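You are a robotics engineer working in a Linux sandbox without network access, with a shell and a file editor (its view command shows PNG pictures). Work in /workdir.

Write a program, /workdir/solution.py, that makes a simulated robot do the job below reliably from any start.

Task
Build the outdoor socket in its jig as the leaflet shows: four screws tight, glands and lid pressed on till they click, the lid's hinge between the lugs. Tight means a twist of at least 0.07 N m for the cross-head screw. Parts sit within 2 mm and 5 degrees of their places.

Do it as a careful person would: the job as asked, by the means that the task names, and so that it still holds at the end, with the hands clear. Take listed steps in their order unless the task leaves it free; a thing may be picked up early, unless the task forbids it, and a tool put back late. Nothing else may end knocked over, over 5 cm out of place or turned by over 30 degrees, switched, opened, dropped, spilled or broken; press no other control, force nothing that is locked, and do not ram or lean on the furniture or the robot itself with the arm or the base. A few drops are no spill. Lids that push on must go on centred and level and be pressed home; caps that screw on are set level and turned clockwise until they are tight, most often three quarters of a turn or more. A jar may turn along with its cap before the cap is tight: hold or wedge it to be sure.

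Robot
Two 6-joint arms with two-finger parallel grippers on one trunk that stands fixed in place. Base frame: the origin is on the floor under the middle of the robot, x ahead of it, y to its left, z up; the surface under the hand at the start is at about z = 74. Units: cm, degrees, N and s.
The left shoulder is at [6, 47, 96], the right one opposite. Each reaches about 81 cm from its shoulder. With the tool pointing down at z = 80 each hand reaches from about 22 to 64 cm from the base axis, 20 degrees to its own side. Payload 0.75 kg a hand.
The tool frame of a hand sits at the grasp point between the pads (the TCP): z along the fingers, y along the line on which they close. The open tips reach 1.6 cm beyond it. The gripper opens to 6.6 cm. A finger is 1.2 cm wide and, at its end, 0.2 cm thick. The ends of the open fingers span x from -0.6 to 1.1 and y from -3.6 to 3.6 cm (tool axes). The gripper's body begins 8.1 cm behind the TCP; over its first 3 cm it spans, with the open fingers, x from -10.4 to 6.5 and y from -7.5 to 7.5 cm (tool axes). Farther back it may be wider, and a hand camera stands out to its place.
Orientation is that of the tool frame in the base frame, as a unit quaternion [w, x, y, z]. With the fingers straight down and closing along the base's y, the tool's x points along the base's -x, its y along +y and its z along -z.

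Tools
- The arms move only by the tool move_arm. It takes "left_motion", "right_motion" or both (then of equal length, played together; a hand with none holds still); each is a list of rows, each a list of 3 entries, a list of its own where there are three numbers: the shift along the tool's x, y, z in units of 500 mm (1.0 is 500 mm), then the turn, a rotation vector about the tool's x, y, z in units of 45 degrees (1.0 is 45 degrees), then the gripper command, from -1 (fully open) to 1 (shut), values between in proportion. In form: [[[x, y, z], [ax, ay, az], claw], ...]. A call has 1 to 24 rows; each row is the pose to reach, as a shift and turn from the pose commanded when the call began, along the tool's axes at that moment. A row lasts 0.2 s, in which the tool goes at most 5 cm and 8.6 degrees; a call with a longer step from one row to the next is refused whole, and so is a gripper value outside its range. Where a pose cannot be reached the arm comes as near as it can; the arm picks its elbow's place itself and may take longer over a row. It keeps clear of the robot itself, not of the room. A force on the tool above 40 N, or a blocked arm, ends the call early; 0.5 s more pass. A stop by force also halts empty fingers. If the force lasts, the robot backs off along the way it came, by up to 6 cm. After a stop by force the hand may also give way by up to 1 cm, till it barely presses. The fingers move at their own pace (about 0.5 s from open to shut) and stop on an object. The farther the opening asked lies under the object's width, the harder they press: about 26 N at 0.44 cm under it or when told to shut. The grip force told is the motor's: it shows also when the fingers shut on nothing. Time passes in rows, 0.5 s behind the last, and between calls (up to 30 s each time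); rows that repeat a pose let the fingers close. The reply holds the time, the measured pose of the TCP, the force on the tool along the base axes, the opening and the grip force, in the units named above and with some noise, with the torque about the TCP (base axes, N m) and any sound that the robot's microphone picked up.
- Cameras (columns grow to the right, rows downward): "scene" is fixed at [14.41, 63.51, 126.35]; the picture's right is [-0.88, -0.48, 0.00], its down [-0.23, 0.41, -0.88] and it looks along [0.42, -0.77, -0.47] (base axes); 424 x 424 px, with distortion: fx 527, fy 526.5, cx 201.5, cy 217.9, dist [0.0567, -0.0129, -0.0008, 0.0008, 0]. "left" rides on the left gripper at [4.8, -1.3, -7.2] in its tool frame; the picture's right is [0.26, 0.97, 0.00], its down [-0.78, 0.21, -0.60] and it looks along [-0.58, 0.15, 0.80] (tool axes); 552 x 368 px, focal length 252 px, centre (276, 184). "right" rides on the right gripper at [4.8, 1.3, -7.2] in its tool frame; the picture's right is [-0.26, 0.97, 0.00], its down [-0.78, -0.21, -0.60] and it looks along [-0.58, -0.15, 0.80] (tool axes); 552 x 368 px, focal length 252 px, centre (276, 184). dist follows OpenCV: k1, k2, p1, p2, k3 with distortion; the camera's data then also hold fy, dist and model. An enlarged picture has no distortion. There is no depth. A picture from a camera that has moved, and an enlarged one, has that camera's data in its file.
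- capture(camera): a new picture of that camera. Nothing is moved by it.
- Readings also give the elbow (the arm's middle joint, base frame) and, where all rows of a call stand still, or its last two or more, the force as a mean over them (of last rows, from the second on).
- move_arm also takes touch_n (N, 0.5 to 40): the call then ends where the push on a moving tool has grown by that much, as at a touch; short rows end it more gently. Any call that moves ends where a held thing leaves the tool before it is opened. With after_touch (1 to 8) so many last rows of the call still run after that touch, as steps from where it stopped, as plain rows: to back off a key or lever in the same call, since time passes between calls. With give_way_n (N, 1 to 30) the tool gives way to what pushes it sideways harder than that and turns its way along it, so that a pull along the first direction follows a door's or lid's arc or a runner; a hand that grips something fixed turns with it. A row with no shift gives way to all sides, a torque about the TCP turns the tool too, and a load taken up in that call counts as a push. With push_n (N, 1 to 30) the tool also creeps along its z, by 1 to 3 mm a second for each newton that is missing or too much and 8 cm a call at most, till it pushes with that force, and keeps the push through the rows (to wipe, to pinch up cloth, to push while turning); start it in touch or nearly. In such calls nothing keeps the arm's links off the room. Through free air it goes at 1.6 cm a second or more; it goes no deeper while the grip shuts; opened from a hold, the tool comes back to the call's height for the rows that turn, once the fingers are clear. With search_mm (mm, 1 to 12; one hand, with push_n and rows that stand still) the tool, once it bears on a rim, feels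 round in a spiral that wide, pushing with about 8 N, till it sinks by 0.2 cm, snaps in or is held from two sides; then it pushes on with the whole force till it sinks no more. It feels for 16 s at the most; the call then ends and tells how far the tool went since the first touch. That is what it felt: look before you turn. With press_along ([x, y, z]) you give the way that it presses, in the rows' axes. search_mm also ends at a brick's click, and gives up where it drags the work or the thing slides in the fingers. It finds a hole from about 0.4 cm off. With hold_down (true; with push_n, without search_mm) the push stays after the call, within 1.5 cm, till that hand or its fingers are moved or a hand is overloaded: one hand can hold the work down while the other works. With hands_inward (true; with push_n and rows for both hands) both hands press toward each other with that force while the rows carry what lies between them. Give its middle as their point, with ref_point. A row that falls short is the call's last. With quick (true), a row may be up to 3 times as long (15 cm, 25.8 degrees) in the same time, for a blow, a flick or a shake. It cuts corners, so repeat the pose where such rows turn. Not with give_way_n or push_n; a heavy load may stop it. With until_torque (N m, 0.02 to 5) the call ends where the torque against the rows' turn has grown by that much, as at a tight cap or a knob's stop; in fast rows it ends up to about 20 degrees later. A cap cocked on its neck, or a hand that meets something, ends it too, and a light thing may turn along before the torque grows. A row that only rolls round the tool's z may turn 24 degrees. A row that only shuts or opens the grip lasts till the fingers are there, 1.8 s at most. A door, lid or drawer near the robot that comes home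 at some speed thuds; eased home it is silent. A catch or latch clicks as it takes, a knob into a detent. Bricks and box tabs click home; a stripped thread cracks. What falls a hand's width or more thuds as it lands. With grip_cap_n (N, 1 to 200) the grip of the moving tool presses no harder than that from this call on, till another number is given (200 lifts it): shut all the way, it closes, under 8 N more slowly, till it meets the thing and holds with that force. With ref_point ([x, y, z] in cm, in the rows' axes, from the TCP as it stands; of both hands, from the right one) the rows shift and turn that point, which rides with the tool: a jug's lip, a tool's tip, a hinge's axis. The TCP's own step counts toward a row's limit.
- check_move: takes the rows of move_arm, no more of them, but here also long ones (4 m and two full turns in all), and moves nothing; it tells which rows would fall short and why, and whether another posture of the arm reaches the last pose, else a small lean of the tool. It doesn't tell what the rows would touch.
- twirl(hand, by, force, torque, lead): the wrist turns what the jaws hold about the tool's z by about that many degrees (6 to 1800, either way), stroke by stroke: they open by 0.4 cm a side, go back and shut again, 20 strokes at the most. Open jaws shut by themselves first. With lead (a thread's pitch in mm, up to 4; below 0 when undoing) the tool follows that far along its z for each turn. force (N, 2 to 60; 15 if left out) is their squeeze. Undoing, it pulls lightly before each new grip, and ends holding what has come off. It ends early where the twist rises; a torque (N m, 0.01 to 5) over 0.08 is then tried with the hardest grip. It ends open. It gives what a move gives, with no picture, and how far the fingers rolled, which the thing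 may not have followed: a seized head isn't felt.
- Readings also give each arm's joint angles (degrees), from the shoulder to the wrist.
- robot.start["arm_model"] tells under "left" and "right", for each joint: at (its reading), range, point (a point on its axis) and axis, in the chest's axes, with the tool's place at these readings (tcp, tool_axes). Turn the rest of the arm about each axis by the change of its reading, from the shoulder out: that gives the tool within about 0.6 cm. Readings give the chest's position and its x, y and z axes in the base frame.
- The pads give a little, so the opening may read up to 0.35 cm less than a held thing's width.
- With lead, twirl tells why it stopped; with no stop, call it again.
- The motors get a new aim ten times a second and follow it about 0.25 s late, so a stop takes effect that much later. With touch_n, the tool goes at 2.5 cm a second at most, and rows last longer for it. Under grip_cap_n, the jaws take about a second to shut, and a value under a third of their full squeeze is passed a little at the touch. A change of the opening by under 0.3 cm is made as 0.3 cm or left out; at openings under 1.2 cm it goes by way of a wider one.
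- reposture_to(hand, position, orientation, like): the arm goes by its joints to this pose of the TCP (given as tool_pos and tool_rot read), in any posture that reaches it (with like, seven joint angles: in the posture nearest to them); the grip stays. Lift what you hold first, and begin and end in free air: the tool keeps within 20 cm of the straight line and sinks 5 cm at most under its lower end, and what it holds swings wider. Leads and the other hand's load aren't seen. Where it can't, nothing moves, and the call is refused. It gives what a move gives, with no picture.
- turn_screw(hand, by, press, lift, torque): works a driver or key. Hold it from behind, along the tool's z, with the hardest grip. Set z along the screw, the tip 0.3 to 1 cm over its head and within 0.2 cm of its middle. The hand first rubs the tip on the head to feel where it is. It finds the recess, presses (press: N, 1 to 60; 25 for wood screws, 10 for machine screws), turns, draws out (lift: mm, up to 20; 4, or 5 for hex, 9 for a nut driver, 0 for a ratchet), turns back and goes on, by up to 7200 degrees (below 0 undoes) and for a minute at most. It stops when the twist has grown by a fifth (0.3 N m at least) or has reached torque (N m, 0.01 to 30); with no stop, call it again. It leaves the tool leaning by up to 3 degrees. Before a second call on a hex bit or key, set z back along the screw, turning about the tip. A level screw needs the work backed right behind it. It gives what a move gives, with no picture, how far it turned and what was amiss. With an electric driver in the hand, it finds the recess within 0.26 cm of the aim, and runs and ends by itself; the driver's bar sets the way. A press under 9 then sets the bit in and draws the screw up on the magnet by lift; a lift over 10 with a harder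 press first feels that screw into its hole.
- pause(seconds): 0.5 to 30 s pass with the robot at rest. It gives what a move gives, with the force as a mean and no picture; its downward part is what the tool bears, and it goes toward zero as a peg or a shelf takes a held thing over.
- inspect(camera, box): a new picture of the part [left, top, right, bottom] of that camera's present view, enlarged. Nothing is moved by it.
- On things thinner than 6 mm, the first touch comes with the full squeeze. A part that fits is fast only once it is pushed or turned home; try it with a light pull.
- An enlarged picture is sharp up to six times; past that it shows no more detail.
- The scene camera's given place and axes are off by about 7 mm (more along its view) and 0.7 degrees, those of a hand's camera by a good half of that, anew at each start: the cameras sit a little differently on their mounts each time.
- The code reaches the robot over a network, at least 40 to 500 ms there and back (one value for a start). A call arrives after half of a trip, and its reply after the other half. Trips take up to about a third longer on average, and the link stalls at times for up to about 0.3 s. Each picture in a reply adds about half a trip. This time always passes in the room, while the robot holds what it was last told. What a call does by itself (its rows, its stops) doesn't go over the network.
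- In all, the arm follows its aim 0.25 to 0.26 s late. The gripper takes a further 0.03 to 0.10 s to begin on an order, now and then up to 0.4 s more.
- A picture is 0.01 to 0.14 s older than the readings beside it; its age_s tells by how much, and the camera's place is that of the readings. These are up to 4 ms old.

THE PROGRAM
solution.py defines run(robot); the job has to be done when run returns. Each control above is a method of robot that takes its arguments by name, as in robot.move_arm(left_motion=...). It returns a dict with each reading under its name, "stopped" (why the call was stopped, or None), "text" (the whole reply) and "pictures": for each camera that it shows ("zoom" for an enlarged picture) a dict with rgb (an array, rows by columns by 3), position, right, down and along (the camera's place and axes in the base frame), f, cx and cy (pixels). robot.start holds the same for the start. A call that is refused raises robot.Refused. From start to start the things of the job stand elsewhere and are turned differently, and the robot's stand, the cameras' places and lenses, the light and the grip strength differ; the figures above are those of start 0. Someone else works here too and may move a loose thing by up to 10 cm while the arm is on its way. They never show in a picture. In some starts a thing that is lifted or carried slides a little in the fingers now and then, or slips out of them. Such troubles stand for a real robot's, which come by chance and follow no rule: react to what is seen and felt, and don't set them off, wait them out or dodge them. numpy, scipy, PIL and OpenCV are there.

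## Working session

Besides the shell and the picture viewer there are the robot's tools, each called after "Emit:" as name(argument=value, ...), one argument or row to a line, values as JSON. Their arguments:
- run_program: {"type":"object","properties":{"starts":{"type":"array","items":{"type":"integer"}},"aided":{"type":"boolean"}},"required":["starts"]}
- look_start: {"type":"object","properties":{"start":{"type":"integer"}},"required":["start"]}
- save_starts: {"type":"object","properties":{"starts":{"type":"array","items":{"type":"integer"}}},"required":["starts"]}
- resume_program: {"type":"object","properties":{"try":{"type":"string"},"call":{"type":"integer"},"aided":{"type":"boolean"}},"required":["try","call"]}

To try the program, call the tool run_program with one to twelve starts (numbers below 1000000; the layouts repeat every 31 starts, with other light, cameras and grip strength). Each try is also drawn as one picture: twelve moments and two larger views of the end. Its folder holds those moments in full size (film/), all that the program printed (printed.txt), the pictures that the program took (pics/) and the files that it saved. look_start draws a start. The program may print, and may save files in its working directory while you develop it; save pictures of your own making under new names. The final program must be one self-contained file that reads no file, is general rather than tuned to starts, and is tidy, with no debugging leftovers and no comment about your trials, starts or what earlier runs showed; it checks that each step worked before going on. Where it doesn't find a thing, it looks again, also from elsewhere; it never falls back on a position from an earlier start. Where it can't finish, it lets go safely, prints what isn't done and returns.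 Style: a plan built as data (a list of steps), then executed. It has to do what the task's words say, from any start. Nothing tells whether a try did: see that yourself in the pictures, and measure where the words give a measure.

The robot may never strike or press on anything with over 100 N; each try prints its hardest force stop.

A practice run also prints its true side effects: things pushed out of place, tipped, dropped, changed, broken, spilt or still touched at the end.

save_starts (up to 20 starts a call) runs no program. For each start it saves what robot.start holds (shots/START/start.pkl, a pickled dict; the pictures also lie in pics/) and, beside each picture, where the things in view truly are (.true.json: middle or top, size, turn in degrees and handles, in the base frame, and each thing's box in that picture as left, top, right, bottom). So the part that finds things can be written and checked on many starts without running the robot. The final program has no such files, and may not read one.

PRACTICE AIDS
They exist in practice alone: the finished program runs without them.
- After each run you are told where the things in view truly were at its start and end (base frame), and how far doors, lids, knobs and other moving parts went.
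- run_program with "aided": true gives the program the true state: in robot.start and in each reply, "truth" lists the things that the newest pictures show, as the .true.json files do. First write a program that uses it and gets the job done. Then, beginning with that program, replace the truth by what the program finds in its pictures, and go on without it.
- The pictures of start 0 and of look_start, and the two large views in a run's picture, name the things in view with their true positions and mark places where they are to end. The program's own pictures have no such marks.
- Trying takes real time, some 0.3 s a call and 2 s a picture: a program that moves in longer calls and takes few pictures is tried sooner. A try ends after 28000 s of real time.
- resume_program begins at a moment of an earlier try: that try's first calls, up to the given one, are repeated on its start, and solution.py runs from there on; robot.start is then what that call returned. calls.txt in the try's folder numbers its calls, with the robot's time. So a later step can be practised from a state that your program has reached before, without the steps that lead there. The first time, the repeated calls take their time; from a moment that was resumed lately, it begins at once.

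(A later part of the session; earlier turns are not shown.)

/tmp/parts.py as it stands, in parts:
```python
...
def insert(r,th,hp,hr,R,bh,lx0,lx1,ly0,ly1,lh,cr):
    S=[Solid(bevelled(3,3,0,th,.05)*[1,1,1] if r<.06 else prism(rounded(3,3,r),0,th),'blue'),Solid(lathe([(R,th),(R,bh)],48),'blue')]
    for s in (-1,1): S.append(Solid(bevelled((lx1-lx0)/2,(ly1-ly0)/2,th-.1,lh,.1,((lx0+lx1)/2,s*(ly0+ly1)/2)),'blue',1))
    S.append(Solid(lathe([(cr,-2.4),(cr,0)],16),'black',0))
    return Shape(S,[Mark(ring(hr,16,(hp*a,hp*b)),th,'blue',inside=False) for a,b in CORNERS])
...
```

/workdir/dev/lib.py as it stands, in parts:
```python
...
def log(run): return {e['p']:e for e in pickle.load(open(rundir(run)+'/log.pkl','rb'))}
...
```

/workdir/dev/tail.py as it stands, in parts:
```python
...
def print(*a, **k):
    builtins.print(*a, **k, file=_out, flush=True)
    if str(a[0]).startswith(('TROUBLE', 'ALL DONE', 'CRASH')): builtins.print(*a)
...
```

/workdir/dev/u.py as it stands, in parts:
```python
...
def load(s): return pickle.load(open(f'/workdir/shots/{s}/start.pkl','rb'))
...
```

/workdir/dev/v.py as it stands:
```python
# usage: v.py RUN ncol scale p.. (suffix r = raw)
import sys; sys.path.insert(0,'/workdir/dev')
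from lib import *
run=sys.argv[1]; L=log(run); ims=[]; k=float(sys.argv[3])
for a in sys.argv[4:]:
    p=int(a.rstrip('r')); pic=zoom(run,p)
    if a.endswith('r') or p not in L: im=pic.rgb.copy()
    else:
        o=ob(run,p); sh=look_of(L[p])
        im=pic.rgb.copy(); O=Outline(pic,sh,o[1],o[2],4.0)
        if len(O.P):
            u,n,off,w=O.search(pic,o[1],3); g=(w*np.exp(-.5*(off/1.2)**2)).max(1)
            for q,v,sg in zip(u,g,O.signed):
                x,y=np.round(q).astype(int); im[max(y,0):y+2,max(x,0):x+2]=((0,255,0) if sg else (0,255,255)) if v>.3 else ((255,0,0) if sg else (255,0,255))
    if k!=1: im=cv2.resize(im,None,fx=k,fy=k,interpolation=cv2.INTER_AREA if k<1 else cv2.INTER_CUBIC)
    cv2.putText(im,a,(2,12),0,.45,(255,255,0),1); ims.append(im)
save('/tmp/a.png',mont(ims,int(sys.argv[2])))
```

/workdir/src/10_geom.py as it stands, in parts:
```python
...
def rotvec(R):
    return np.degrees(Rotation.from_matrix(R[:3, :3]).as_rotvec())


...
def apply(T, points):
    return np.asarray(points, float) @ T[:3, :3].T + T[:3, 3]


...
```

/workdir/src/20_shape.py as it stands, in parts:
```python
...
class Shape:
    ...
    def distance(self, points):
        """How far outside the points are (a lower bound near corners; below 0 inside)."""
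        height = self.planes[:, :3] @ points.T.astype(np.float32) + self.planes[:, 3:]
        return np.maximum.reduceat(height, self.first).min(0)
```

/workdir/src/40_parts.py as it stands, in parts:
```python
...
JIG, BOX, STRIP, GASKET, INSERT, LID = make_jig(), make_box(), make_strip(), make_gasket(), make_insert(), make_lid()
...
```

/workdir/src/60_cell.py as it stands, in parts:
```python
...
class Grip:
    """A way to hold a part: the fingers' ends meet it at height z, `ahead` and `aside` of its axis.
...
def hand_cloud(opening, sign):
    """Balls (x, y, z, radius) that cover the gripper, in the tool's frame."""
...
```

Emit:
run_program(
  starts=[0,2,3,4,5,6,7,25],
  aided=true,
)

```text
start 0: the program ran to its end; ended at 1692 s after 1035 calls; force stops 0; side effects: none; picture: runs/053_start0/film.png
truly, at the start (base frame, cm): large socket box middle [32.4, -10.4, 76.5], turned 174.0 degrees; terminal strip middle [47.1, 7.4, 74.7], turned 89.0 degrees; large gasket middle [38.7, 15.2, 75.4], turned -66.0 degrees; large socket insert middle [61.3, -7.1, 76.2], turned -1.0 degrees; large cable gland middle [45.4, -25.1, 75.5], turned 67.0 degrees; large cable gland middle [42.5, -31.7, 75.5], turned 67.0 degrees; cross-head screw middle [42.2, -21.8, 75.2], turned 67.0 degrees; cross-head screw middle [40.8, -25.1, 75.2], turned 67.0 degrees; cross-head screw middle [39.4, -28.4, 75.2], turned 67.0 degrees; cross-head screw middle [37.9, -31.7, 75.2], turned 67.0 degrees; large socket lid middle [54.3, 13.6, 74.6], turned -57.0 degrees; gasket rest middle [38.7, 15.2, 74.6], turned -66.0 degrees; electric cross screwdriver middle [60.5, -20.0, 89.9], turned -97.0 degrees; cross screwdriver middle [59.6, -28.3, 84.1], turned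 -97.0 degrees; screw stand middle [42.1, -27.7, 74.6], turned -113.0 degrees; way bar (green end pushed in: it drives in; red: o middle [60.0, -19.9, 84.8], slid to 0.5 (shut -0.5, open 0.5)
truly, at the end (base frame, cm): large socket box middle [50.4, -5.0, 77.9], turned 90.0 degrees; terminal strip middle [50.5, -4.9, 76.4], turned 0.0 degrees; large gasket middle [50.4, -5.0, 80.5], turned 180.0 degrees; large socket insert middle [50.5, -5.0, 79.9], turned -90.0 degrees; large cable gland middle [50.4, -1.7, 77.3], turned 0.0 degrees; large cable gland middle [50.4, -8.2, 77.3], turned 0.0 degrees; cross-head screw middle [52.7, -2.7, 80.4], turned -57.0 degrees; cross-head screw middle [52.7, -7.3, 80.4], turned -6.0 degrees; cross-head screw middle [48.1, -2.7, 80.4], turned 148.0 degrees; cross-head screw middle [48.1, -7.3, 80.4], turned -175.0 degrees; large socket lid middle [50.4, -5.0, 81.6], turned -91.0 degrees; screw stand middle [42.1, -27.5, 74.6], turned -115.0 degrees; gasket rest middle [38.6, 15.3, 74.6], turned -66.0 degrees; electric cross screwdriver middle [59.8, -20.2, 89.9], turned -93.0 degrees; cross screwdriver middle [59.5, -28.4, 84.1], turned -95.0 degrees; spring clip middle [45.4, 47.8, 77.7], turned -90.0 degrees
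truly, parts that move: way bar (green end pushed in: it drives in; red: o slides from -5 (shut) to 5 (open) mm: 5 at the start, 5 to 5 on the way, 5 at the end; electric cross screwdriver shaft turns from 0 (shut) to 360 (open) degrees: -0 at the start, -9635.6 to -0 on the way, -9635.6 at the end
TROUBLE in 7 set the insert on the gasket : the insert cannot be lined up
TROUBLE in 16 put the driver back : the driver does not go into the tool block
ALL DONE

start 2: the program ran to its end; ended at 300 s after 170 calls; force stops 0; side effects: none; picture: runs/053_start2/film.png
truly, at the start (base frame, cm): large socket box middle [43.6, 9.9, 76.5], turned -98.0 degrees; terminal strip middle [39.0, -14.9, 74.7], turned -84.0 degrees; large gasket middle [42.9, 24.9, 75.4], turned -68.0 degrees; large socket insert middle [62.4, 6.9, 76.2], turned -36.0 degrees; large cable gland middle [47.9, -25.3, 75.5], turned 94.0 degrees; large cable gland middle [48.4, -32.5, 75.5], turned 94.0 degrees; cross-head screw middle [43.6, -23.8, 75.2], turned 94.0 degrees; cross-head screw middle [43.9, -27.4, 75.2], turned 94.0 degrees; cross-head screw middle [44.1, -31.0, 75.2], turned 94.0 degrees; cross-head screw middle [44.4, -34.6, 75.2], turned 94.0 degrees; large socket lid middle [61.5, 18.2, 74.6], turned -36.0 degrees; electric cross screwdriver middle [61.3, -18.0, 89.9], turned -104.0 degrees; cross screwdriver middle [59.5, -26.2, 84.1], turned -104.0 degrees; way bar (green end pushed in: it drives in; red: o middle [60.9, -17.9, 84.8], slid to 0.5 (shut -0.5, open 0.5); gasket rest middle [42.9, 24.9, 74.6], turned -68.0 degrees; screw stand middle [46.2, -29.2, 74.6], turned -86.0 degrees
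truly, at the end (base frame, cm): large socket box middle [50.5, -4.9, 77.9], turned -90.0 degrees; terminal strip middle [50.5, -4.9, 76.6], turned 180.0 degrees; large gasket middle [42.9, 24.9, 75.4], turned -68.0 degrees; large socket insert middle [62.4, 6.9, 76.2], turned -36.0 degrees; large cable gland middle [47.9, -25.3, 75.5], turned 94.0 degrees; large cable gland middle [48.4, -32.5, 75.5], turned 94.0 degrees; large socket lid middle [61.5, 18.2, 74.6], turned -36.0 degrees; way bar (green end pushed in: it drives in; red: o middle [60.9, -17.9, 84.8], slid to 0.5 (shut -0.5, open 0.5); electric cross screwdriver shaft middle [61.4, -18.0, 79.5], turned to -0.0 degrees (shut 0.0, open 360.0); electric cross screwdriver middle [61.3, -18.0, 89.9], turned -104.0 degrees; tool block middle [60.4, -22.2, 77.5], turned -104.0 degrees; cross screwdriver middle [59.5, -26.2, 84.1], turned -104.0 degrees; screw stand middle [46.2, -29.2, 74.6], turned -86.0 degrees; outdoor socket leaflet middle [81.4, 7.1, 87.3], turned -90.0 degrees; gasket rest middle [42.9, 24.9, 74.6], turned -68.0 degrees; spring clip middle [45.4, 43.4, 77.7], turned -90.0 degrees
truly, parts that move: way bar (green end pushed in: it drives in; red: o slides from -5 (shut) to 5 (open) mm: 5 at the start, 5 to 5 on the way, 5 at the end; electric cross screwdriver shaft turns from 0 (shut) to 360 (open) degrees: -0 at the start, -0 to -0 on the way, -0 at the end
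TROUBLE in 3 lay the terminal strip into its pocket : the terminal strip does not sit right
TROUBLE in 3 lay the terminal strip into its pocket : there is no way to bring the terminal strip to its place
TROUBLE in 3 lay the terminal strip into its pocket : there is no way to bring the terminal strip to its place

start 3: the program ran to its end; ended at 2199 s after 1215 calls; force stops 0; side effects: none; picture: runs/053_start3/film.png
truly, at the start (base frame, cm): large socket box middle [38.3, -6.9, 76.5], turned -104.0 degrees; terminal strip middle [46.3, -16.4, 74.7], turned -82.0 degrees; large gasket middle [64.3, 26.6, 75.4], turned -127.0 degrees; large socket insert middle [65.0, -4.6, 76.2], turned -102.0 degrees; large cable gland middle [52.1, -28.1, 75.5], turned 84.0 degrees; large cable gland middle [51.3, -35.2, 75.5], turned 84.0 degrees; cross-head screw middle [48.1, -25.8, 75.2], turned 84.0 degrees; cross-head screw middle [47.7, -29.4, 75.2], turned 84.0 degrees; large socket lid middle [57.6, 13.0, 74.6], turned 42.0 degrees; electric cross screwdriver middle [64.8, -31.2, 89.9], turned -93.0 degrees; screw stand middle [49.7, -31.5, 74.6], turned -96.0 degrees; way bar (green end pushed in: it drives in; red: o middle [64.4, -31.2, 84.8], slid to 0.5 (shut -0.5, open 0.5); cross screwdriver middle [64.6, -39.6, 84.1], turned -93.0 degrees; electric cross screwdriver shaft middle [64.9, -31.2, 79.5], turned to -0.0 degrees (shut 0.0, open 360.0); spring clip middle [50.4, 38.4, 77.7], turned -90.0 degrees; tool block middle [64.8, -35.4, 77.5], turned -93.0 degrees
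truly, at the end (base frame, cm): large socket box middle [55.5, -9.9, 77.9], turned -90.0 degrees; terminal strip middle [55.4, -9.9, 76.4], turned -180.0 degrees; large gasket middle [55.4, -10.0, 80.5], turned 90.0 degrees; large socket insert middle [55.5, -9.9, 79.9], turned -90.0 degrees; large cable gland middle [55.4, -6.7, 77.3], turned 0.0 degrees; large cable gland middle [55.5, -13.2, 77.3], turned 0.0 degrees; cross-head screw middle [57.7, -7.7, 80.4], turned -83.0 degrees; cross-head screw middle [57.7, -12.2, 80.4], turned -19.0 degrees; cross-head screw middle [53.2, -7.7, 80.4], turned -73.0 degrees; cross-head screw middle [53.2, -12.2, 80.4], turned -42.0 degrees; large socket lid middle [55.4, -9.9, 81.7], turned 88.0 degrees; screw stand middle [49.8, -31.3, 74.6], turned -97.0 degrees; electric cross screwdriver middle [63.5, -31.2, 89.9], turned -96.0 degrees; tool block middle [63.8, -35.7, 77.5], turned -88.0 degrees; outdoor socket leaflet middle [84.8, -6.0, 87.3], turned -88.0 degrees; spring clip middle [50.4, 38.4, 77.7], turned -90.0 degrees
truly, parts that move: way bar (green end pushed in: it drives in; red: o slides from -5 (shut) to 5 (open) mm: 5 at the start, 5 to 5 on the way, 5 at the end; electric cross screwdriver shaft turns from 0 (shut) to 360 (open) degrees: -0 at the start, -9712.3 to 0.3 on the way, -9711.6 at the end
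TROUBLE in 5 press in the left gland : the left gland did not click
TROUBLE in 6 lay the gasket on the box : the gasket slipped out of the fingers
TROUBLE in 7 set the insert on the gasket : there is no free way for the right arm
TROUBLE in 17 press the lid on : the lid does not sit right
TROUBLE in 17 press the lid on : the lid did not click
TROUBLE in 17 press the lid on : the lid slipped out of the fingers

start 4: the program ran to its end; ended at 1622 s after 1005 calls; force stops 0; side effects: none; picture: runs/053_start4/film.png
truly, at the start (base frame, cm): large socket box middle [52.3, 10.6, 76.5], turned -3.0 degrees; terminal strip middle [60.8, 14.6, 74.7], turned 46.0 degrees; large gasket middle [44.7, 27.9, 75.4], turned -123.0 degrees; large socket insert middle [27.0, 1.4, 76.2], turned -141.0 degrees; large cable gland middle [50.2, -25.2, 75.5], turned 99.0 degrees; large cable gland middle [51.3, -32.3, 75.5], turned 99.0 degrees; large socket lid middle [56.2, 23.9, 74.6], turned -90.0 degrees; gasket rest middle [44.7, 27.9, 74.6], turned -123.0 degrees; electric cross screwdriver middle [59.7, -19.4, 89.9], turned -88.0 degrees; way bar (green end pushed in: it drives in; red: o middle [59.3, -19.4, 84.8], slid to 0.5 (shut -0.5, open 0.5); cross screwdriver middle [60.1, -27.7, 84.1], turned -88.0 degrees; spring clip middle [45.4, 43.4, 77.7], turned -90.0 degrees; screw stand middle [48.8, -29.2, 74.6], turned -81.0 degrees; electric cross screwdriver shaft middle [59.8, -19.4, 79.5], turned to -0.0 degrees (shut 0.0, open 360.0); tool block middle [60.0, -23.6, 77.5], turned -88.0 degrees
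truly, at the end (base frame, cm): large socket box middle [50.4, -5.0, 77.9], turned -90.0 degrees; terminal strip middle [50.5, -5.0, 76.4], turned 180.0 degrees; large gasket middle [50.4, -5.0, 80.5], turned -90.0 degrees; large socket insert middle [50.5, -5.0, 79.9], turned -90.0 degrees; large cable gland middle [50.4, -1.8, 77.3], turned 0.0 degrees; large cable gland middle [50.4, -8.3, 77.3], turned 0.0 degrees; cross-head screw middle [52.7, -2.7, 80.4], turned -130.0 degrees; cross-head screw middle [52.7, -7.3, 80.4], turned -47.0 degrees; cross-head screw middle [48.2, -2.7, 80.4], turned -131.0 degrees; cross-head screw middle [48.2, -7.3, 80.4], turned -52.0 degrees; large socket lid middle [50.4, -5.0, 81.6], turned -90.0 degrees; spring clip middle [45.4, 43.4, 77.7], turned -90.0 degrees; gasket rest middle [44.6, 27.9, 74.6], turned -123.0 degrees; spring clip middle [45.4, 47.8, 77.7], turned -90.0 degrees; electric cross screwdriver middle [59.6, -19.3, 89.9], turned -86.0 degrees; screw stand middle [48.9, -29.1, 74.6], turned -81.0 degrees
truly, parts that move: way bar (green end pushed in: it drives in; red: o slides from -5 (shut) to 5 (open) mm: 5 at the start, 5 to 5 on the way, 5 at the end; electric cross screwdriver shaft turns from 0 (shut) to 360 (open) degrees: -0 at the start, -9587.3 to 0.2 on the way, -9586 at the end
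TROUBLE in 16 put the driver back : the driver does not go into the tool block
TROUBLE in 16 put the driver back : the driver does not go into the tool block
ALL DONE

start 5: the program ran to its end; ended at 365 s after 228 calls; force stops 0; side effects: none; picture: runs/053_start5/film.png
truly, at the start (base frame, cm): large socket box middle [51.6, 8.7, 76.5], turned -56.0 degrees; terminal strip middle [65.2, 6.3, 74.7], turned 146.0 degrees; large gasket middle [43.1, 23.2, 75.4], turned -85.0 degrees; large socket insert middle [49.7, 36.6, 76.2], turned -87.0 degrees; large cable gland middle [46.0, -24.7, 75.5], turned 92.0 degrees; large cable gland middle [46.2, -31.9, 75.5], turned 92.0 degrees; large socket lid middle [57.0, 23.2, 74.6], turned -174.0 degrees; gasket rest middle [43.1, 23.2, 74.6], turned -85.0 degrees; electric cross screwdriver middle [59.8, -24.0, 89.9], turned -89.0 degrees; way bar (green end pushed in: it drives in; red: o middle [59.3, -24.0, 84.8], slid to 0.5 (shut -0.5, open 0.5); screw stand middle [44.1, -28.4, 74.6], turned -88.0 degrees; cross screwdriver middle [60.0, -32.4, 84.1], turned -89.0 degrees; electric cross screwdriver shaft middle [59.9, -24.0, 79.5], turned to -0.0 degrees (shut 0.0, open 360.0); spring clip middle [45.4, 43.4, 77.7], turned -90.0 degrees; tool block middle [60.0, -28.3, 77.5], turned -89.0 degrees
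truly, at the end (base frame, cm): large socket box middle [50.5, -4.9, 77.9], turned 90.0 degrees; terminal strip middle [50.7, -4.7, 76.9], turned -1.0 degrees; large gasket middle [43.1, 23.2, 75.4], turned -85.0 degrees; large socket insert middle [49.7, 36.6, 76.2], turned -87.0 degrees; large cable gland middle [46.0, -24.7, 75.5], turned 92.0 degrees; large cable gland middle [46.2, -31.9, 75.5], turned 92.0 degrees; large socket lid middle [57.0, 23.2, 74.6], turned -174.0 degrees; electric cross screwdriver middle [59.8, -24.0, 89.9], turned -89.0 degrees; tool block middle [60.0, -28.3, 77.5], turned -89.0 degrees; screw stand middle [44.1, -28.4, 74.6], turned -88.0 degrees; outdoor socket leaflet middle [81.7, -6.1, 87.3], turned -90.0 degrees; gasket rest middle [43.1, 23.2, 74.6], turned -85.0 degrees; spring clip middle [45.4, 43.4, 77.7], turned -90.0 degrees; spring clip middle [45.4, 47.8, 77.7], turned -90.0 degrees; pillar thumb nut middle [45.4, 52.2, 76.7], turned 90.0 degrees; peg strip middle [45.4, 50.0, 75.1], turned -90.0 degrees
truly, parts that move: way bar (green end pushed in: it drives in; red: o slides from -5 (shut) to 5 (open) mm: 5 at the start, 5 to 5 on the way, 5 at the end; electric cross screwdriver shaft turns from 0 (shut) to 360 (open) degrees: -0 at the start, -0 to -0 on the way, -0 at the end
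TROUBLE in 3 lay the terminal strip into its pocket : the terminal strip does not sit right
TROUBLE in 3 lay the terminal strip into its pocket : there is no way to bring the terminal strip to its place
TROUBLE in 3 lay the terminal strip into its pocket : there is no way to bring the terminal strip to its place

start 6: the program ran to its end; ended at 317 s after 206 calls; force stops 0; side effects: none; picture: runs/053_start6/film.png
truly, at the start (base frame, cm): large socket box middle [51.3, 11.2, 76.5], turned 176.0 degrees; terminal strip middle [39.4, 8.5, 74.7], turned -20.0 degrees; large gasket middle [35.2, 23.2, 75.4], turned -61.0 degrees; large socket insert middle [62.7, 8.0, 76.2], turned 77.0 degrees; large cable gland middle [40.0, -16.5, 75.5], turned 105.0 degrees; large cable gland middle [41.9, -23.4, 75.5], turned 105.0 degrees; cross-head screw middle [35.5, -15.8, 75.2], turned 105.0 degrees; cross-head screw middle [36.4, -19.3, 75.2], turned 105.0 degrees; cross-head screw middle [37.4, -22.8, 75.2], turned 105.0 degrees; cross-head screw middle [38.3, -26.2, 75.2], turned 105.0 degrees; large socket lid middle [61.5, 21.3, 74.6], turned 141.0 degrees; screw stand middle [39.1, -20.6, 74.6], turned -75.0 degrees; gasket rest middle [35.2, 23.2, 74.6], turned -61.0 degrees; electric cross screwdriver middle [65.1, -25.2, 89.9], turned -120.0 degrees; cross screwdriver middle [61.0, -32.5, 84.1], turned -120.0 degrees; way bar (green end pushed in: it drives in; red: o middle [64.7, -25.0, 84.8], slid to 0.5 (shut -0.5, open 0.5)
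truly, at the end (base frame, cm): large socket box middle [50.5, -4.9, 77.9], turned -90.0 degrees; terminal strip middle [50.4, -5.0, 76.6], turned 180.0 degrees; large gasket middle [35.2, 23.2, 75.4], turned -61.0 degrees; large socket insert middle [62.7, 8.0, 76.2], turned 77.0 degrees; large cable gland middle [40.0, -16.5, 75.5], turned 105.0 degrees; large cable gland middle [41.9, -23.4, 75.5], turned 105.0 degrees; cross-head screw middle [35.5, -15.8, 75.2], turned 105.0 degrees; cross-head screw middle [36.4, -19.3, 75.2], turned 105.0 degrees; cross-head screw middle [37.4, -22.8, 75.2], turned 105.0 degrees; large socket lid middle [61.5, 21.3, 74.6], turned 141.0 degrees; screw stand middle [39.1, -20.6, 74.6], turned -75.0 degrees; electric cross screwdriver middle [65.1, -25.2, 89.9], turned -120.0 degrees; tool block middle [63.1, -28.9, 77.5], turned -120.0 degrees; outdoor socket leaflet middle [79.5, 9.2, 87.3], turned -85.0 degrees; gasket rest middle [35.2, 23.2, 74.6], turned -61.0 degrees; spring clip middle [45.4, 43.4, 77.7], turned -90.0 degrees
truly, parts that move: way bar (green end pushed in: it drives in; red: o slides from -5 (shut) to 5 (open) mm: 5 at the start, 5 to 5 on the way, 5 at the end; electric cross screwdriver shaft turns from 0 (shut) to 360 (open) degrees: -0 at the start, -0 to -0 on the way, -0 at the end
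TROUBLE in 3 lay the terminal strip into its pocket : the terminal strip does not sit right
TROUBLE in 3 lay the terminal strip into its pocket : there is no way to bring the terminal strip to its place
TROUBLE in 3 lay the terminal strip into its pocket : there is no way to bring the terminal strip to its place

start 7: the program ran to its end; ended at 349 s after 215 calls; force stops 0; side effects: none; picture: runs/053_start7/film.png
truly, at the start (base frame, cm): large socket box middle [46.7, 11.4, 76.5], turned -57.0 degrees; terminal strip middle [32.0, 15.6, 74.7], turned -89.0 degrees; large gasket middle [37.9, 23.6, 75.4], turned -89.0 degrees; large socket insert middle [58.7, -6.4, 76.3], turned 58.0 degrees; large cable gland middle [41.8, -17.9, 75.5], turned 60.0 degrees; large cable gland middle [38.2, -24.2, 75.5], turned 60.0 degrees; cross-head screw middle [39.1, -14.3, 75.2], turned 60.0 degrees; cross-head screw middle [37.3, -17.4, 75.2], turned 60.0 degrees; cross-head screw middle [35.5, -20.5, 75.2], turned 60.0 degrees; cross-head screw middle [33.6, -23.6, 75.2], turned 60.0 degrees; large socket lid middle [48.4, 24.6, 74.6], turned -127.0 degrees; screw stand middle [38.2, -20.1, 74.6], turned -120.0 degrees; electric cross screwdriver middle [59.7, -25.3, 89.9], turned -68.0 degrees; way bar (green end pushed in: it drives in; red: o middle [59.3, -25.5, 84.8], slid to 0.5 (shut -0.5, open 0.5); gasket rest middle [37.9, 23.6, 74.6], turned -89.0 degrees; electric cross screwdriver shaft middle [59.7, -25.3, 79.5], turned to -0.0 degrees (shut 0.0, open 360.0)
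truly, at the end (base frame, cm): large socket box middle [50.4, -5.0, 77.9], turned -90.0 degrees; terminal strip middle [50.4, -4.8, 76.7], turned -176.0 degrees; large gasket middle [37.9, 23.6, 75.4], turned -89.0 degrees; large socket insert middle [58.7, -6.4, 76.3], turned 58.0 degrees; large cable gland middle [41.8, -17.9, 75.5], turned 60.0 degrees; large cable gland middle [38.2, -24.2, 75.5], turned 60.0 degrees; cross-head screw middle [39.1, -14.3, 75.2], turned 60.0 degrees; cross-head screw middle [37.3, -17.4, 75.2], turned 60.0 degrees; large socket lid middle [48.4, 24.6, 74.6], turned -127.0 degrees; screw stand middle [38.2, -20.1, 74.6], turned -120.0 degrees; electric cross screwdriver middle [59.7, -25.3, 89.9], turned -68.0 degrees; tool block middle [61.4, -29.2, 77.5], turned -68.0 degrees; outdoor socket leaflet middle [77.8, 11.8, 87.3], turned -84.0 degrees; gasket rest middle [37.9, 23.6, 74.6], turned -89.0 degrees; spring clip middle [45.4, 43.4, 77.7], turned -90.0 degrees; spring clip middle [45.4, 47.8, 77.7], turned -90.0 degrees
truly, parts that move: way bar (green end pushed in: it drives in; red: o slides from -5 (shut) to 5 (open) mm: 5 at the start, 5 to 5 on the way, 5 at the end; electric cross screwdriver shaft turns from 0 (shut) to 360 (open) degrees: -0 at the start, -0 to -0 on the way, -0 at the end
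TROUBLE in 3 lay the terminal strip into its pocket : the terminal strip does not sit right
TROUBLE in 3 lay the terminal strip into its pocket : there is no way to bring the terminal strip to its place
TROUBLE in 3 lay the terminal strip into its pocket : there is no way to bring the terminal strip to its place

start 25: the program ran to its end; ended at 363 s after 219 calls; force stops 0; side effects: os strip is still touched; picture: runs/053_start25/film.png
truly, at the start (base frame, cm): large socket box middle [51.8, 8.9, 76.5], turned -174.0 degrees; terminal strip middle [60.3, 31.5, 74.7], turned 93.0 degrees; large gasket middle [44.5, 21.1, 75.4], turned -106.0 degrees; large socket insert middle [41.5, -3.8, 76.2], turned -93.0 degrees; large cable gland middle [49.1, -19.0, 75.5], turned 74.0 degrees; large cable gland middle [47.0, -26.0, 75.5], turned 74.0 degrees; cross-head screw middle [45.5, -16.1, 75.2], turned 74.0 degrees; cross-head screw middle [44.5, -19.6, 75.2], turned 74.0 degrees; cross-head screw middle [43.5, -23.0, 75.2], turned 74.0 degrees; cross-head screw middle [42.5, -26.5, 75.2], turned 74.0 degrees; large socket lid middle [63.4, 8.3, 74.6], turned 158.0 degrees; screw stand middle [46.1, -22.0, 74.6], turned -106.0 degrees; electric cross screwdriver middle [62.5, -26.0, 89.9], turned -91.0 degrees; way bar (green end pushed in: it drives in; red: o middle [62.0, -26.0, 84.8], slid to 0.5 (shut -0.5, open 0.5); cross screwdriver middle [62.5, -34.3, 84.1], turned -91.0 degrees; electric cross screwdriver shaft middle [62.6, -26.0, 79.5], turned to -0.0 degrees (shut 0.0, open 360.0)
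truly, at the end (base frame, cm): large socket box middle [55.5, -4.9, 77.9], turned -90.0 degrees; terminal strip middle [53.5, -4.7, 85.9], turned -179.0 degrees; large gasket middle [44.5, 21.1, 75.4], turned -106.0 degrees; large socket insert middle [41.5, -3.8, 76.2], turned -93.0 degrees; large cable gland middle [49.1, -19.0, 75.5], turned 74.0 degrees; large cable gland middle [47.0, -26.0, 75.5], turned 74.0 degrees; cross-head screw middle [44.5, -19.6, 75.2], turned 74.0 degrees; cross-head screw middle [43.5, -23.0, 75.2], turned 74.0 degrees; cross-head screw middle [42.5, -26.5, 75.2], turned 74.0 degrees; large socket lid middle [63.4, 8.3, 74.6], turned 158.0 degrees; way bar (green end pushed in: it drives in; red: o middle [62.0, -26.0, 84.8], slid to 0.5 (shut -0.5, open 0.5); electric cross screwdriver middle [62.5, -26.0, 89.9], turned -91.0 degrees; screw stand middle [46.1, -22.0, 74.6], turned -106.0 degrees; electric cross screwdriver shaft middle [62.6, -26.0, 79.5], turned to -0.0 degrees (shut 0.0, open 360.0); tool block middle [62.5, -30.2, 77.5], turned -91.0 degrees; outdoor socket leaflet middle [81.1, 9.3, 87.3], turned -85.0 degrees
truly, parts that move: way bar (green end pushed in: it drives in; red: o slides from -5 (shut) to 5 (open) mm: 5 at the start, 5 to 5 on the way, 5 at the end; electric cross screwdriver shaft turns from 0 (shut) to 360 (open) degrees: -0 at the start, -0 to -0 on the way, -0 at the end
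TROUBLE in 3 lay the terminal strip into its pocket : the right arm cannot go straight to where it should
TROUBLE in 3 lay the terminal strip into its pocket : the right arm does not reach where it should
TROUBLE in 3 lay the terminal strip into its pocket : the right arm does not reach where it should
```

```bash
cd /workdir && for s in 0 3 4 2 5 6 7; do echo == $s; awk '/STEP 3/,/STEP 4/' runs/053_start$s/dev.txt | grep -E "plan|wriggle|held at|misfit|line up" | cut -c1-170 | tail -12 | grep -v "plan None" | awk '/line up/{l=$0;next} /wriggle/&&l{print l;l=""} {print}'; done; awk '/STEP 3/,0' runs/053_start25/dev.txt | tail -22 | cut -c1-170
```

```text
== 0
[61] plan ('terminal strip', (False,), 'left', 0, array([-0.  ,  0.  ,  1.17]), 'F', array([32., -0.]), 90, array([ 0.,  0., -1.]), False)
[93] plan ('terminal strip', (False,), 'right', 15, array([1.2 , 0.  , 1.17]), 'F', array([50.87, -5.23]), 0, array([ 0.26,  0.  , -0.97]), True)
  line up [ 0.04 -0.03 -0.  ] [ 0.3 -0.  -0.4]
   wriggle [-0.05  0.    0.  ] [ 0.06 -0.01  0.08] [-3.  -3.7  0.9]
   wriggle [0.3 0.  0. ] [0.3  0.14 0.26] [-4.1 -4.4  0.2]
  held at [0.09 0.12 0.28 0.06 0.4  0.14]
  misfit terminal strip [ 0.02  0.06 -0.03  0.47  0.68 -0.31]
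== 3
[80] plan ('terminal strip', (False,), 'right', 15, array([-1.2 ,  0.  ,  1.17]), 'F', array([55.24, -9.66]), -180, array([ 0.26,  0.  , -0.97]), True)
  line up [-0.06 -0.01 -0.12] [-0.  -0.1  0.1]
   wriggle [-0.05  0.    0.  ] [0.12 0.06 0.17] [-3.8 -3.4  1.1]
   wriggle [0.3 0.  0. ] [0.24 0.03 0.24] [-5.  -4.   0.5]
  held at [-0.1  -0.1   0.25 -0.07 -0.53 -0.33]
  misfit terminal strip [ 0.   -0.07 -0.06 -1.22 -0.74 -1.12]
== 4
[177] plan ('terminal strip', (False,), 'right', 15, array([-1.2 ,  0.  ,  1.17]), 'F', array([50.68, -4.82]), -180, array([ 0.26,  0.  , -0.97]), True)
  line up [ 0.02 -0.08  0.05] [-0.3 -0.3 -0.1]
   wriggle [-0.05  0.    0.  ] [ 0.05 -0.07  0.44] [-4.6 -4.1  6.6]
   wriggle [-0.1  -0.15  0.  ] [ 0.09 -0.04  0.43] [2.6 2.6 2.4]
   wriggle [-0.15  0.15  0.  ] [0.12 0.05 0.17] [-3.6 -4.9  1.6]
   wriggle [0.3 0.  0. ] [0.3  0.02 0.16] [-4.3 -4.4  1. ]
  held at [-0.11 -0.06  0.23  0.07 -1.03 -0.29]
  misfit terminal strip [-0.01 -0.06 -0.04 -0.91 -0.65  0.18]
== 2
   wriggle [-0.3  0.   0. ] [-0.07  0.14  0.44] [0.9 1.8 6.5]
   wriggle [0.3 0.  0. ] [0.26 0.17 0.48] [-5.2 -5.   4. ]
  held at [-0.09 -0.32  0.52 -0.14 -0.53 -0.05]
  misfit terminal strip [ -0.02  -0.34   0.26 -21.57  -0.15  -0.14]
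== 5
   wriggle [-0.3  0.   0. ] [-0.03  0.19  0.49] [3.9 4.2 1.1]
   wriggle [0.3 0.  0. ] [0.51 0.09 0.51] [-4.  -3.3  1.7]
  held at [-0.35 -0.26  0.55 -0.36 -0.28  0.27]
  misfit terminal strip [-0.22 -0.22  0.5  -0.4   0.34 -1.15]
== 6
   wriggle [-0.3  0.   0. ] [-0.02  0.16  0.54] [4.4 3.9 2.2]
   wriggle [0.3 0.  0. ] [0.17 0.09 0.54] [-5.1 -4.8  4.5]
  held at [-0.01 -0.28  0.54  0.1  -0.05 -0.2 ]
  misfit terminal strip [  0.04  -0.21   0.25 -19.54  -0.03  -0.07]
== 7
   wriggle [-0.3  0.   0. ] [-0.12  0.06  0.48] [4.6 4.5 0.4]
   wriggle [0.3 0.  0. ] [0.15 0.14 0.46] [-3.5 -3.4  1.9]
  held at [ 0.03 -0.23  0.55 -0.59 -1.59  0.15]
  misfit terminal strip [  0.01  -0.46   0.33 -26.41  -0.99   3.52]
  [186 p53] r sees terminal strip 0.87 n412 reach 0.2 d [ 0. -0. -0.] [-0.  0.  0.]
  [187 p54] r sees jig 0.65 n931 reach 0.1 d [-0.01  0.01  0.01] [0. 0. 0.]
  line up [0.08 0.01 3.34] [-0.2  0.1 -0.1]
[191] settle (array([-0.03,  0.  ,  0.08]), array([-0.1 , -0.12, -0.04]))
  [192 p55] r sees terminal strip 0.94 n95 reach 0.2 d [-0.05  0.02  0.01] [ 0.4 -2.1  0.1]
  [193 p56] r sees jig 0.52 n910 reach 0.3 d [-0.02  0.06 -0.01] [0.2 0.  0.3]
  line up [-0.06 -0.02  0.1 ] [ 0.1 -2.3 -0.3]
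[199] settle (array([-0.02, -0.03, -0.28]), array([0.07, 0.08, 0.02]))
  [200 p57] r sees terminal strip 0.98 n70 reach 0.2 d [ 0.03  0.   -0.01] [ 0.3 -0.1  0.2]
  [201 p58] r sees jig 0.55 n906 reach 0.4 d [ 0.04 -0.08 -0.04] [ 0.1 -0.2 -0.2]
  line up [-0.03  0.05 -0.25] [0.4 0.2 0.4]
   wriggle [-0.05  0.    0.  ] [0.08 0.31 0.68] [-4.6 -5.   1.3]
   wriggle [-0.1  -0.15  0.  ] [0.01 0.15 0.53] [3.9 4.8 0.2]
TROUBLE in 3 lay the terminal strip into its pocket : the right arm cannot go straight to where it should
  [207 p59] r sees terminal strip 0.66 n401 reach 0.6 d [ 0.03  0.06 -0.06] [ 0.4 -0.8 -0.5]
  [207 p59] r sees terminal strip 0.66 n401 reach 0.8 d [ 0.03  0.06 -0.06] [ 0.4 -0.8 -0.5]
  [211 p60] r sees jig 0.72 n1319 reach 0.8 d [ 0.14 -0.14  0.03] [-0.2 -0.4 -0.6]
TROUBLE in 3 lay the terminal strip into its pocket : the right arm does not reach where it should
  [215 p61] r sees terminal strip 0.67 n407 reach 0.6 d [-0.    0.02 -0.06] [1.6 0.1 0.1]
  [219 p62] r sees jig 0.72 n1368 reach 0.6 d [-0.03 -0.06 -0.02] [-0.   0.1 -0.3]
TROUBLE in 3 lay the terminal strip into its pocket : the right arm does not reach where it should
MARK end call 219 clock 363.0
```

```bash
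cd /workdir && for s in 2 5 6 7; do echo == $s; awk '/STEP 3/,/STEP 4/' runs/053_start$s/dev.txt | grep -E "plan \(|wriggle|line up|jig" | cut -c1-150 | tail -11 | head -10; done
```

```text
== 2
  line up [-0.2  -0.14 -0.27] [-0.4  0.4 -0.4]
  [156 p46] r sees jig 0.67 n829 reach 0.1 d [ 0.03  0.01 -0.03] [ 0.2 -0.  -0.1]
  line up [0.01 0.02 0.13] [-0.1  0.1  0.1]
   wriggle [-0.05  0.    0.  ] [0.05 0.12 0.45] [-0.6 -0.9  4. ]
   wriggle [-0.1  -0.15  0.  ] [0.03 0.06 0.45] [3.7 4.4 1.6]
   wriggle [-0.15  0.15  0.  ] [0.05 0.21 0.46] [-3.2 -3.2  3.1]
   wriggle [-0.2 -0.3  0. ] [-0.1   0.01  0.48] [4.4 5.  1.3]
   wriggle [-0.25  0.3   0.  ] [-0.08  0.13  0.46] [-3.5 -4.5  3.6]
   wriggle [-0.3  0.   0. ] [-0.07  0.14  0.44] [0.9 1.8 6.5]
   wriggle [0.3 0.  0. ] [0.26 0.17 0.48] [-5.2 -5.   4. ]
== 5
  line up [0.05 0.09 0.26] [0.1 0.  0.2]
  [214 p62] r sees jig 0.71 n908 reach 0.1 d [-0.03  0.    0.  ] [-0.  -0.  -0.1]
  line up [0.01 0.05 0.08] [-0. -0.  0.]
   wriggle [-0.05  0.    0.  ] [0.09 0.18 0.54] [-0.1 -0.2  3.8]
   wriggle [-0.1  -0.15  0.  ] [0.11 0.17 0.49] [2.2 3.  3.5]
   wriggle [-0.15  0.15  0.  ] [0.07 0.27 0.48] [-3.9 -4.6  2.3]
   wriggle [-0.2 -0.3  0. ] [-0.02 -0.08  0.48] [3.7 4.4 1.1]
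   wriggle [-0.25  0.3   0.  ] [-0.04  0.33  0.48] [-3.2 -4.   2. ]
   wriggle [-0.3  0.   0. ] [-0.03  0.19  0.49] [3.9 4.2 1.1]
   wriggle [0.3 0.  0. ] [0.51 0.09 0.51] [-4.  -3.3  1.7]
== 6
  line up [-0.1   0.04 -0.11] [-0.2  0.3 -0.2]
  [192 p54] r sees jig 0.67 n913 reach 0.2 d [-0.01  0.04  0.  ] [ 0.1 -0.   0.1]
  line up [-0.   -0.02 -0.  ] [ 0.1 -0.2 -0.2]
   wriggle [-0.05  0.    0.  ] [0.24 0.17 0.54] [-1.9 -1.7  2.1]
   wriggle [-0.1  -0.15  0.  ] [0.15 0.08 0.53] [3.9 3.9 1.6]
   wriggle [-0.15  0.15  0.  ] [0.05 0.09 0.54] [-2.6 -3.8  2.7]
   wriggle [-0.2 -0.3  0. ] [-0.08 -0.06  0.56] [3.6 4.8 2.1]
   wriggle [-0.25  0.3   0.  ] [0.   0.19 0.52] [-2.9 -4.1  3. ]
   wriggle [-0.3  0.   0. ] [-0.02  0.16  0.54] [4.4 3.9 2.2]
   wriggle [0.3 0.  0. ] [0.17 0.09 0.54] [-5.1 -4.8  4.5]
== 7
  line up [0.43 0.12 0.72] [ 0.5 -0.4  0.6]
  [201 p58] r sees jig 0.72 n918 reach 0.1 d [-0.02 -0.    0.07] [-0.   0.1 -0.1]
  line up [-0.04  0.02 -0.07] [ 0.2  0.3 -0.1]
   wriggle [-0.05  0.    0.  ] [-0.1   0.02  0.46] [-1.2 -1.7  4.6]
   wriggle [-0.1  -0.15  0.  ] [-0.02  0.05  0.35] [1.4 2.3 8.8]
   wriggle [-0.15  0.15  0.  ] [-0.04  0.12  0.36] [-3.  -5.5  2. ]
   wriggle [-0.2 -0.3  0. ] [-0.12  0.02  0.45] [ 6.   7.1 -0. ]
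   wriggle [-0.25  0.3   0.  ] [-0.13  0.3   0.47] [-2.8 -4.   2.4]
   wriggle [-0.3  0.   0. ] [-0.12  0.06  0.48] [4.6 4.5 0.4]
   wriggle [0.3 0.  0. ] [0.15 0.14 0.46] [-3.5 -3.4  1.9]
```

```bash
cd /workdir && export OMP_NUM_THREADS=1 OPENBLAS_NUM_THREADS=1 && cat > /tmp/t.py <<'E'
import sys; sys.path.insert(0,'/workdir/dev')
from lib import *
print(load(25)['arm_model']['right']['range'])
L=log('053_start25')
for p,e in L.items():
    if e['name']=='jig' and p>40: print(p,e['side'],e['q'].round(),e['shift'].round(2),rotvec(e['tilt']).round(1),round(e['score'],2))
for fl in (False,):
  for lean in (22,25,27,29,32):
    row=[]
    for ahead in (1.1,1.3,1.45):
      for z in (1.17,1.3):
        g=Grip(1.5,2.8,z,0,lean,fl,ahead,0,0); r=[]
        for dx in (-0.15,0.0):
            cloud=apply(g.T,hand_cloud(1.5,1)[:,:3])
            r.append(next(d for d in np.arange(-.5,4,.025) if BOX.distance(cloud+(dx,0,.3+d)).min()>0.02))
        row.append('%.2f/%.2f'%tuple(r))
    print(fl,lean,*row)
E
python3 /tmp/t.py; python3 dev/v.py 053_start25 3 1 53 54 55 56 57 58; grep -n "plan (" runs/053_start25/dev.txt | tail -1
```

```text
[[-175.0, 175.0], [-104.0, 70.0], [0.0, 0.0], [2.0, 178.0], [-175.0, 175.0], [-105.0, 126.0], [-175.0, 175.0]]
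46 right [ 45. -20.  29. -19.  61.  46.] [ 0.65 -0.8   0.12] [ 0.8  4.4 -4.8] 0.8
48 right [ 46. -16.  19. -20.  69.  44.] [ 0.66 -0.75 -0.41] [ 3.7  3.1 -4.5] 0.75
50 right [ 46. -16.  23. -22.  65.  48.] [ 0.63 -0.67 -0.41] [ 3.7  3.2 -4.1] 0.64
52 right [ 47. -15.  21. -22.  66.  47.] [ 0.65 -0.77 -0.45] [ 3.8  3.  -4.6] 0.64
54 right [ 47. -15.  21. -22.  66.  47.] [ 0.63 -0.72 -0.44] [ 3.7  2.8 -4.6] 0.65
56 right [ 47. -13.  24. -23.  62.  49.] [ 0.64 -0.73 -0.45] [ 3.7  2.8 -4.6] 0.52
58 right [ 46. -10.  18. -20.  66.  46.] [ 0.66 -0.77 -0.44] [ 3.5  2.7 -4.9] 0.55
60 right [ 47. -21.  21. -19.  73.  45.] [ 0.63 -0.68 -0.41] [ 3.4  2.9 -4.7] 0.72
62 right [ 47. -17.  13. -18.  78.  43.] [ 0.57 -0.61 -0.42] [ 3.6  3.3 -4.1] 0.72
False 22 0.18/0.18 0.05/0.05 0.18/0.18 0.05/0.05 0.18/0.18 0.05/0.05
False 25 0.58/0.33 0.45/0.20 0.33/0.33 0.20/0.20 0.33/0.33 0.20/0.20
False 27 0.68/0.43 0.55/0.30 0.43/0.43 0.30/0.30 0.43/0.43 0.30/0.30
False 29 1.00/0.78 0.88/0.65 0.78/0.55 0.65/0.40 0.55/0.55 0.40/0.40
False 32 1.15/1.15 1.03/1.03 0.93/0.93 0.80/0.80 0.93/0.73 0.80/0.58
103:[149] plan ('terminal strip', (False,), 'right', 25, array([ 1.2 , -0.  ,  1.17]), 'n', array([55.92, -4.89]), 0, array([ 0.42, -0.  , -0.91]), True)
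```

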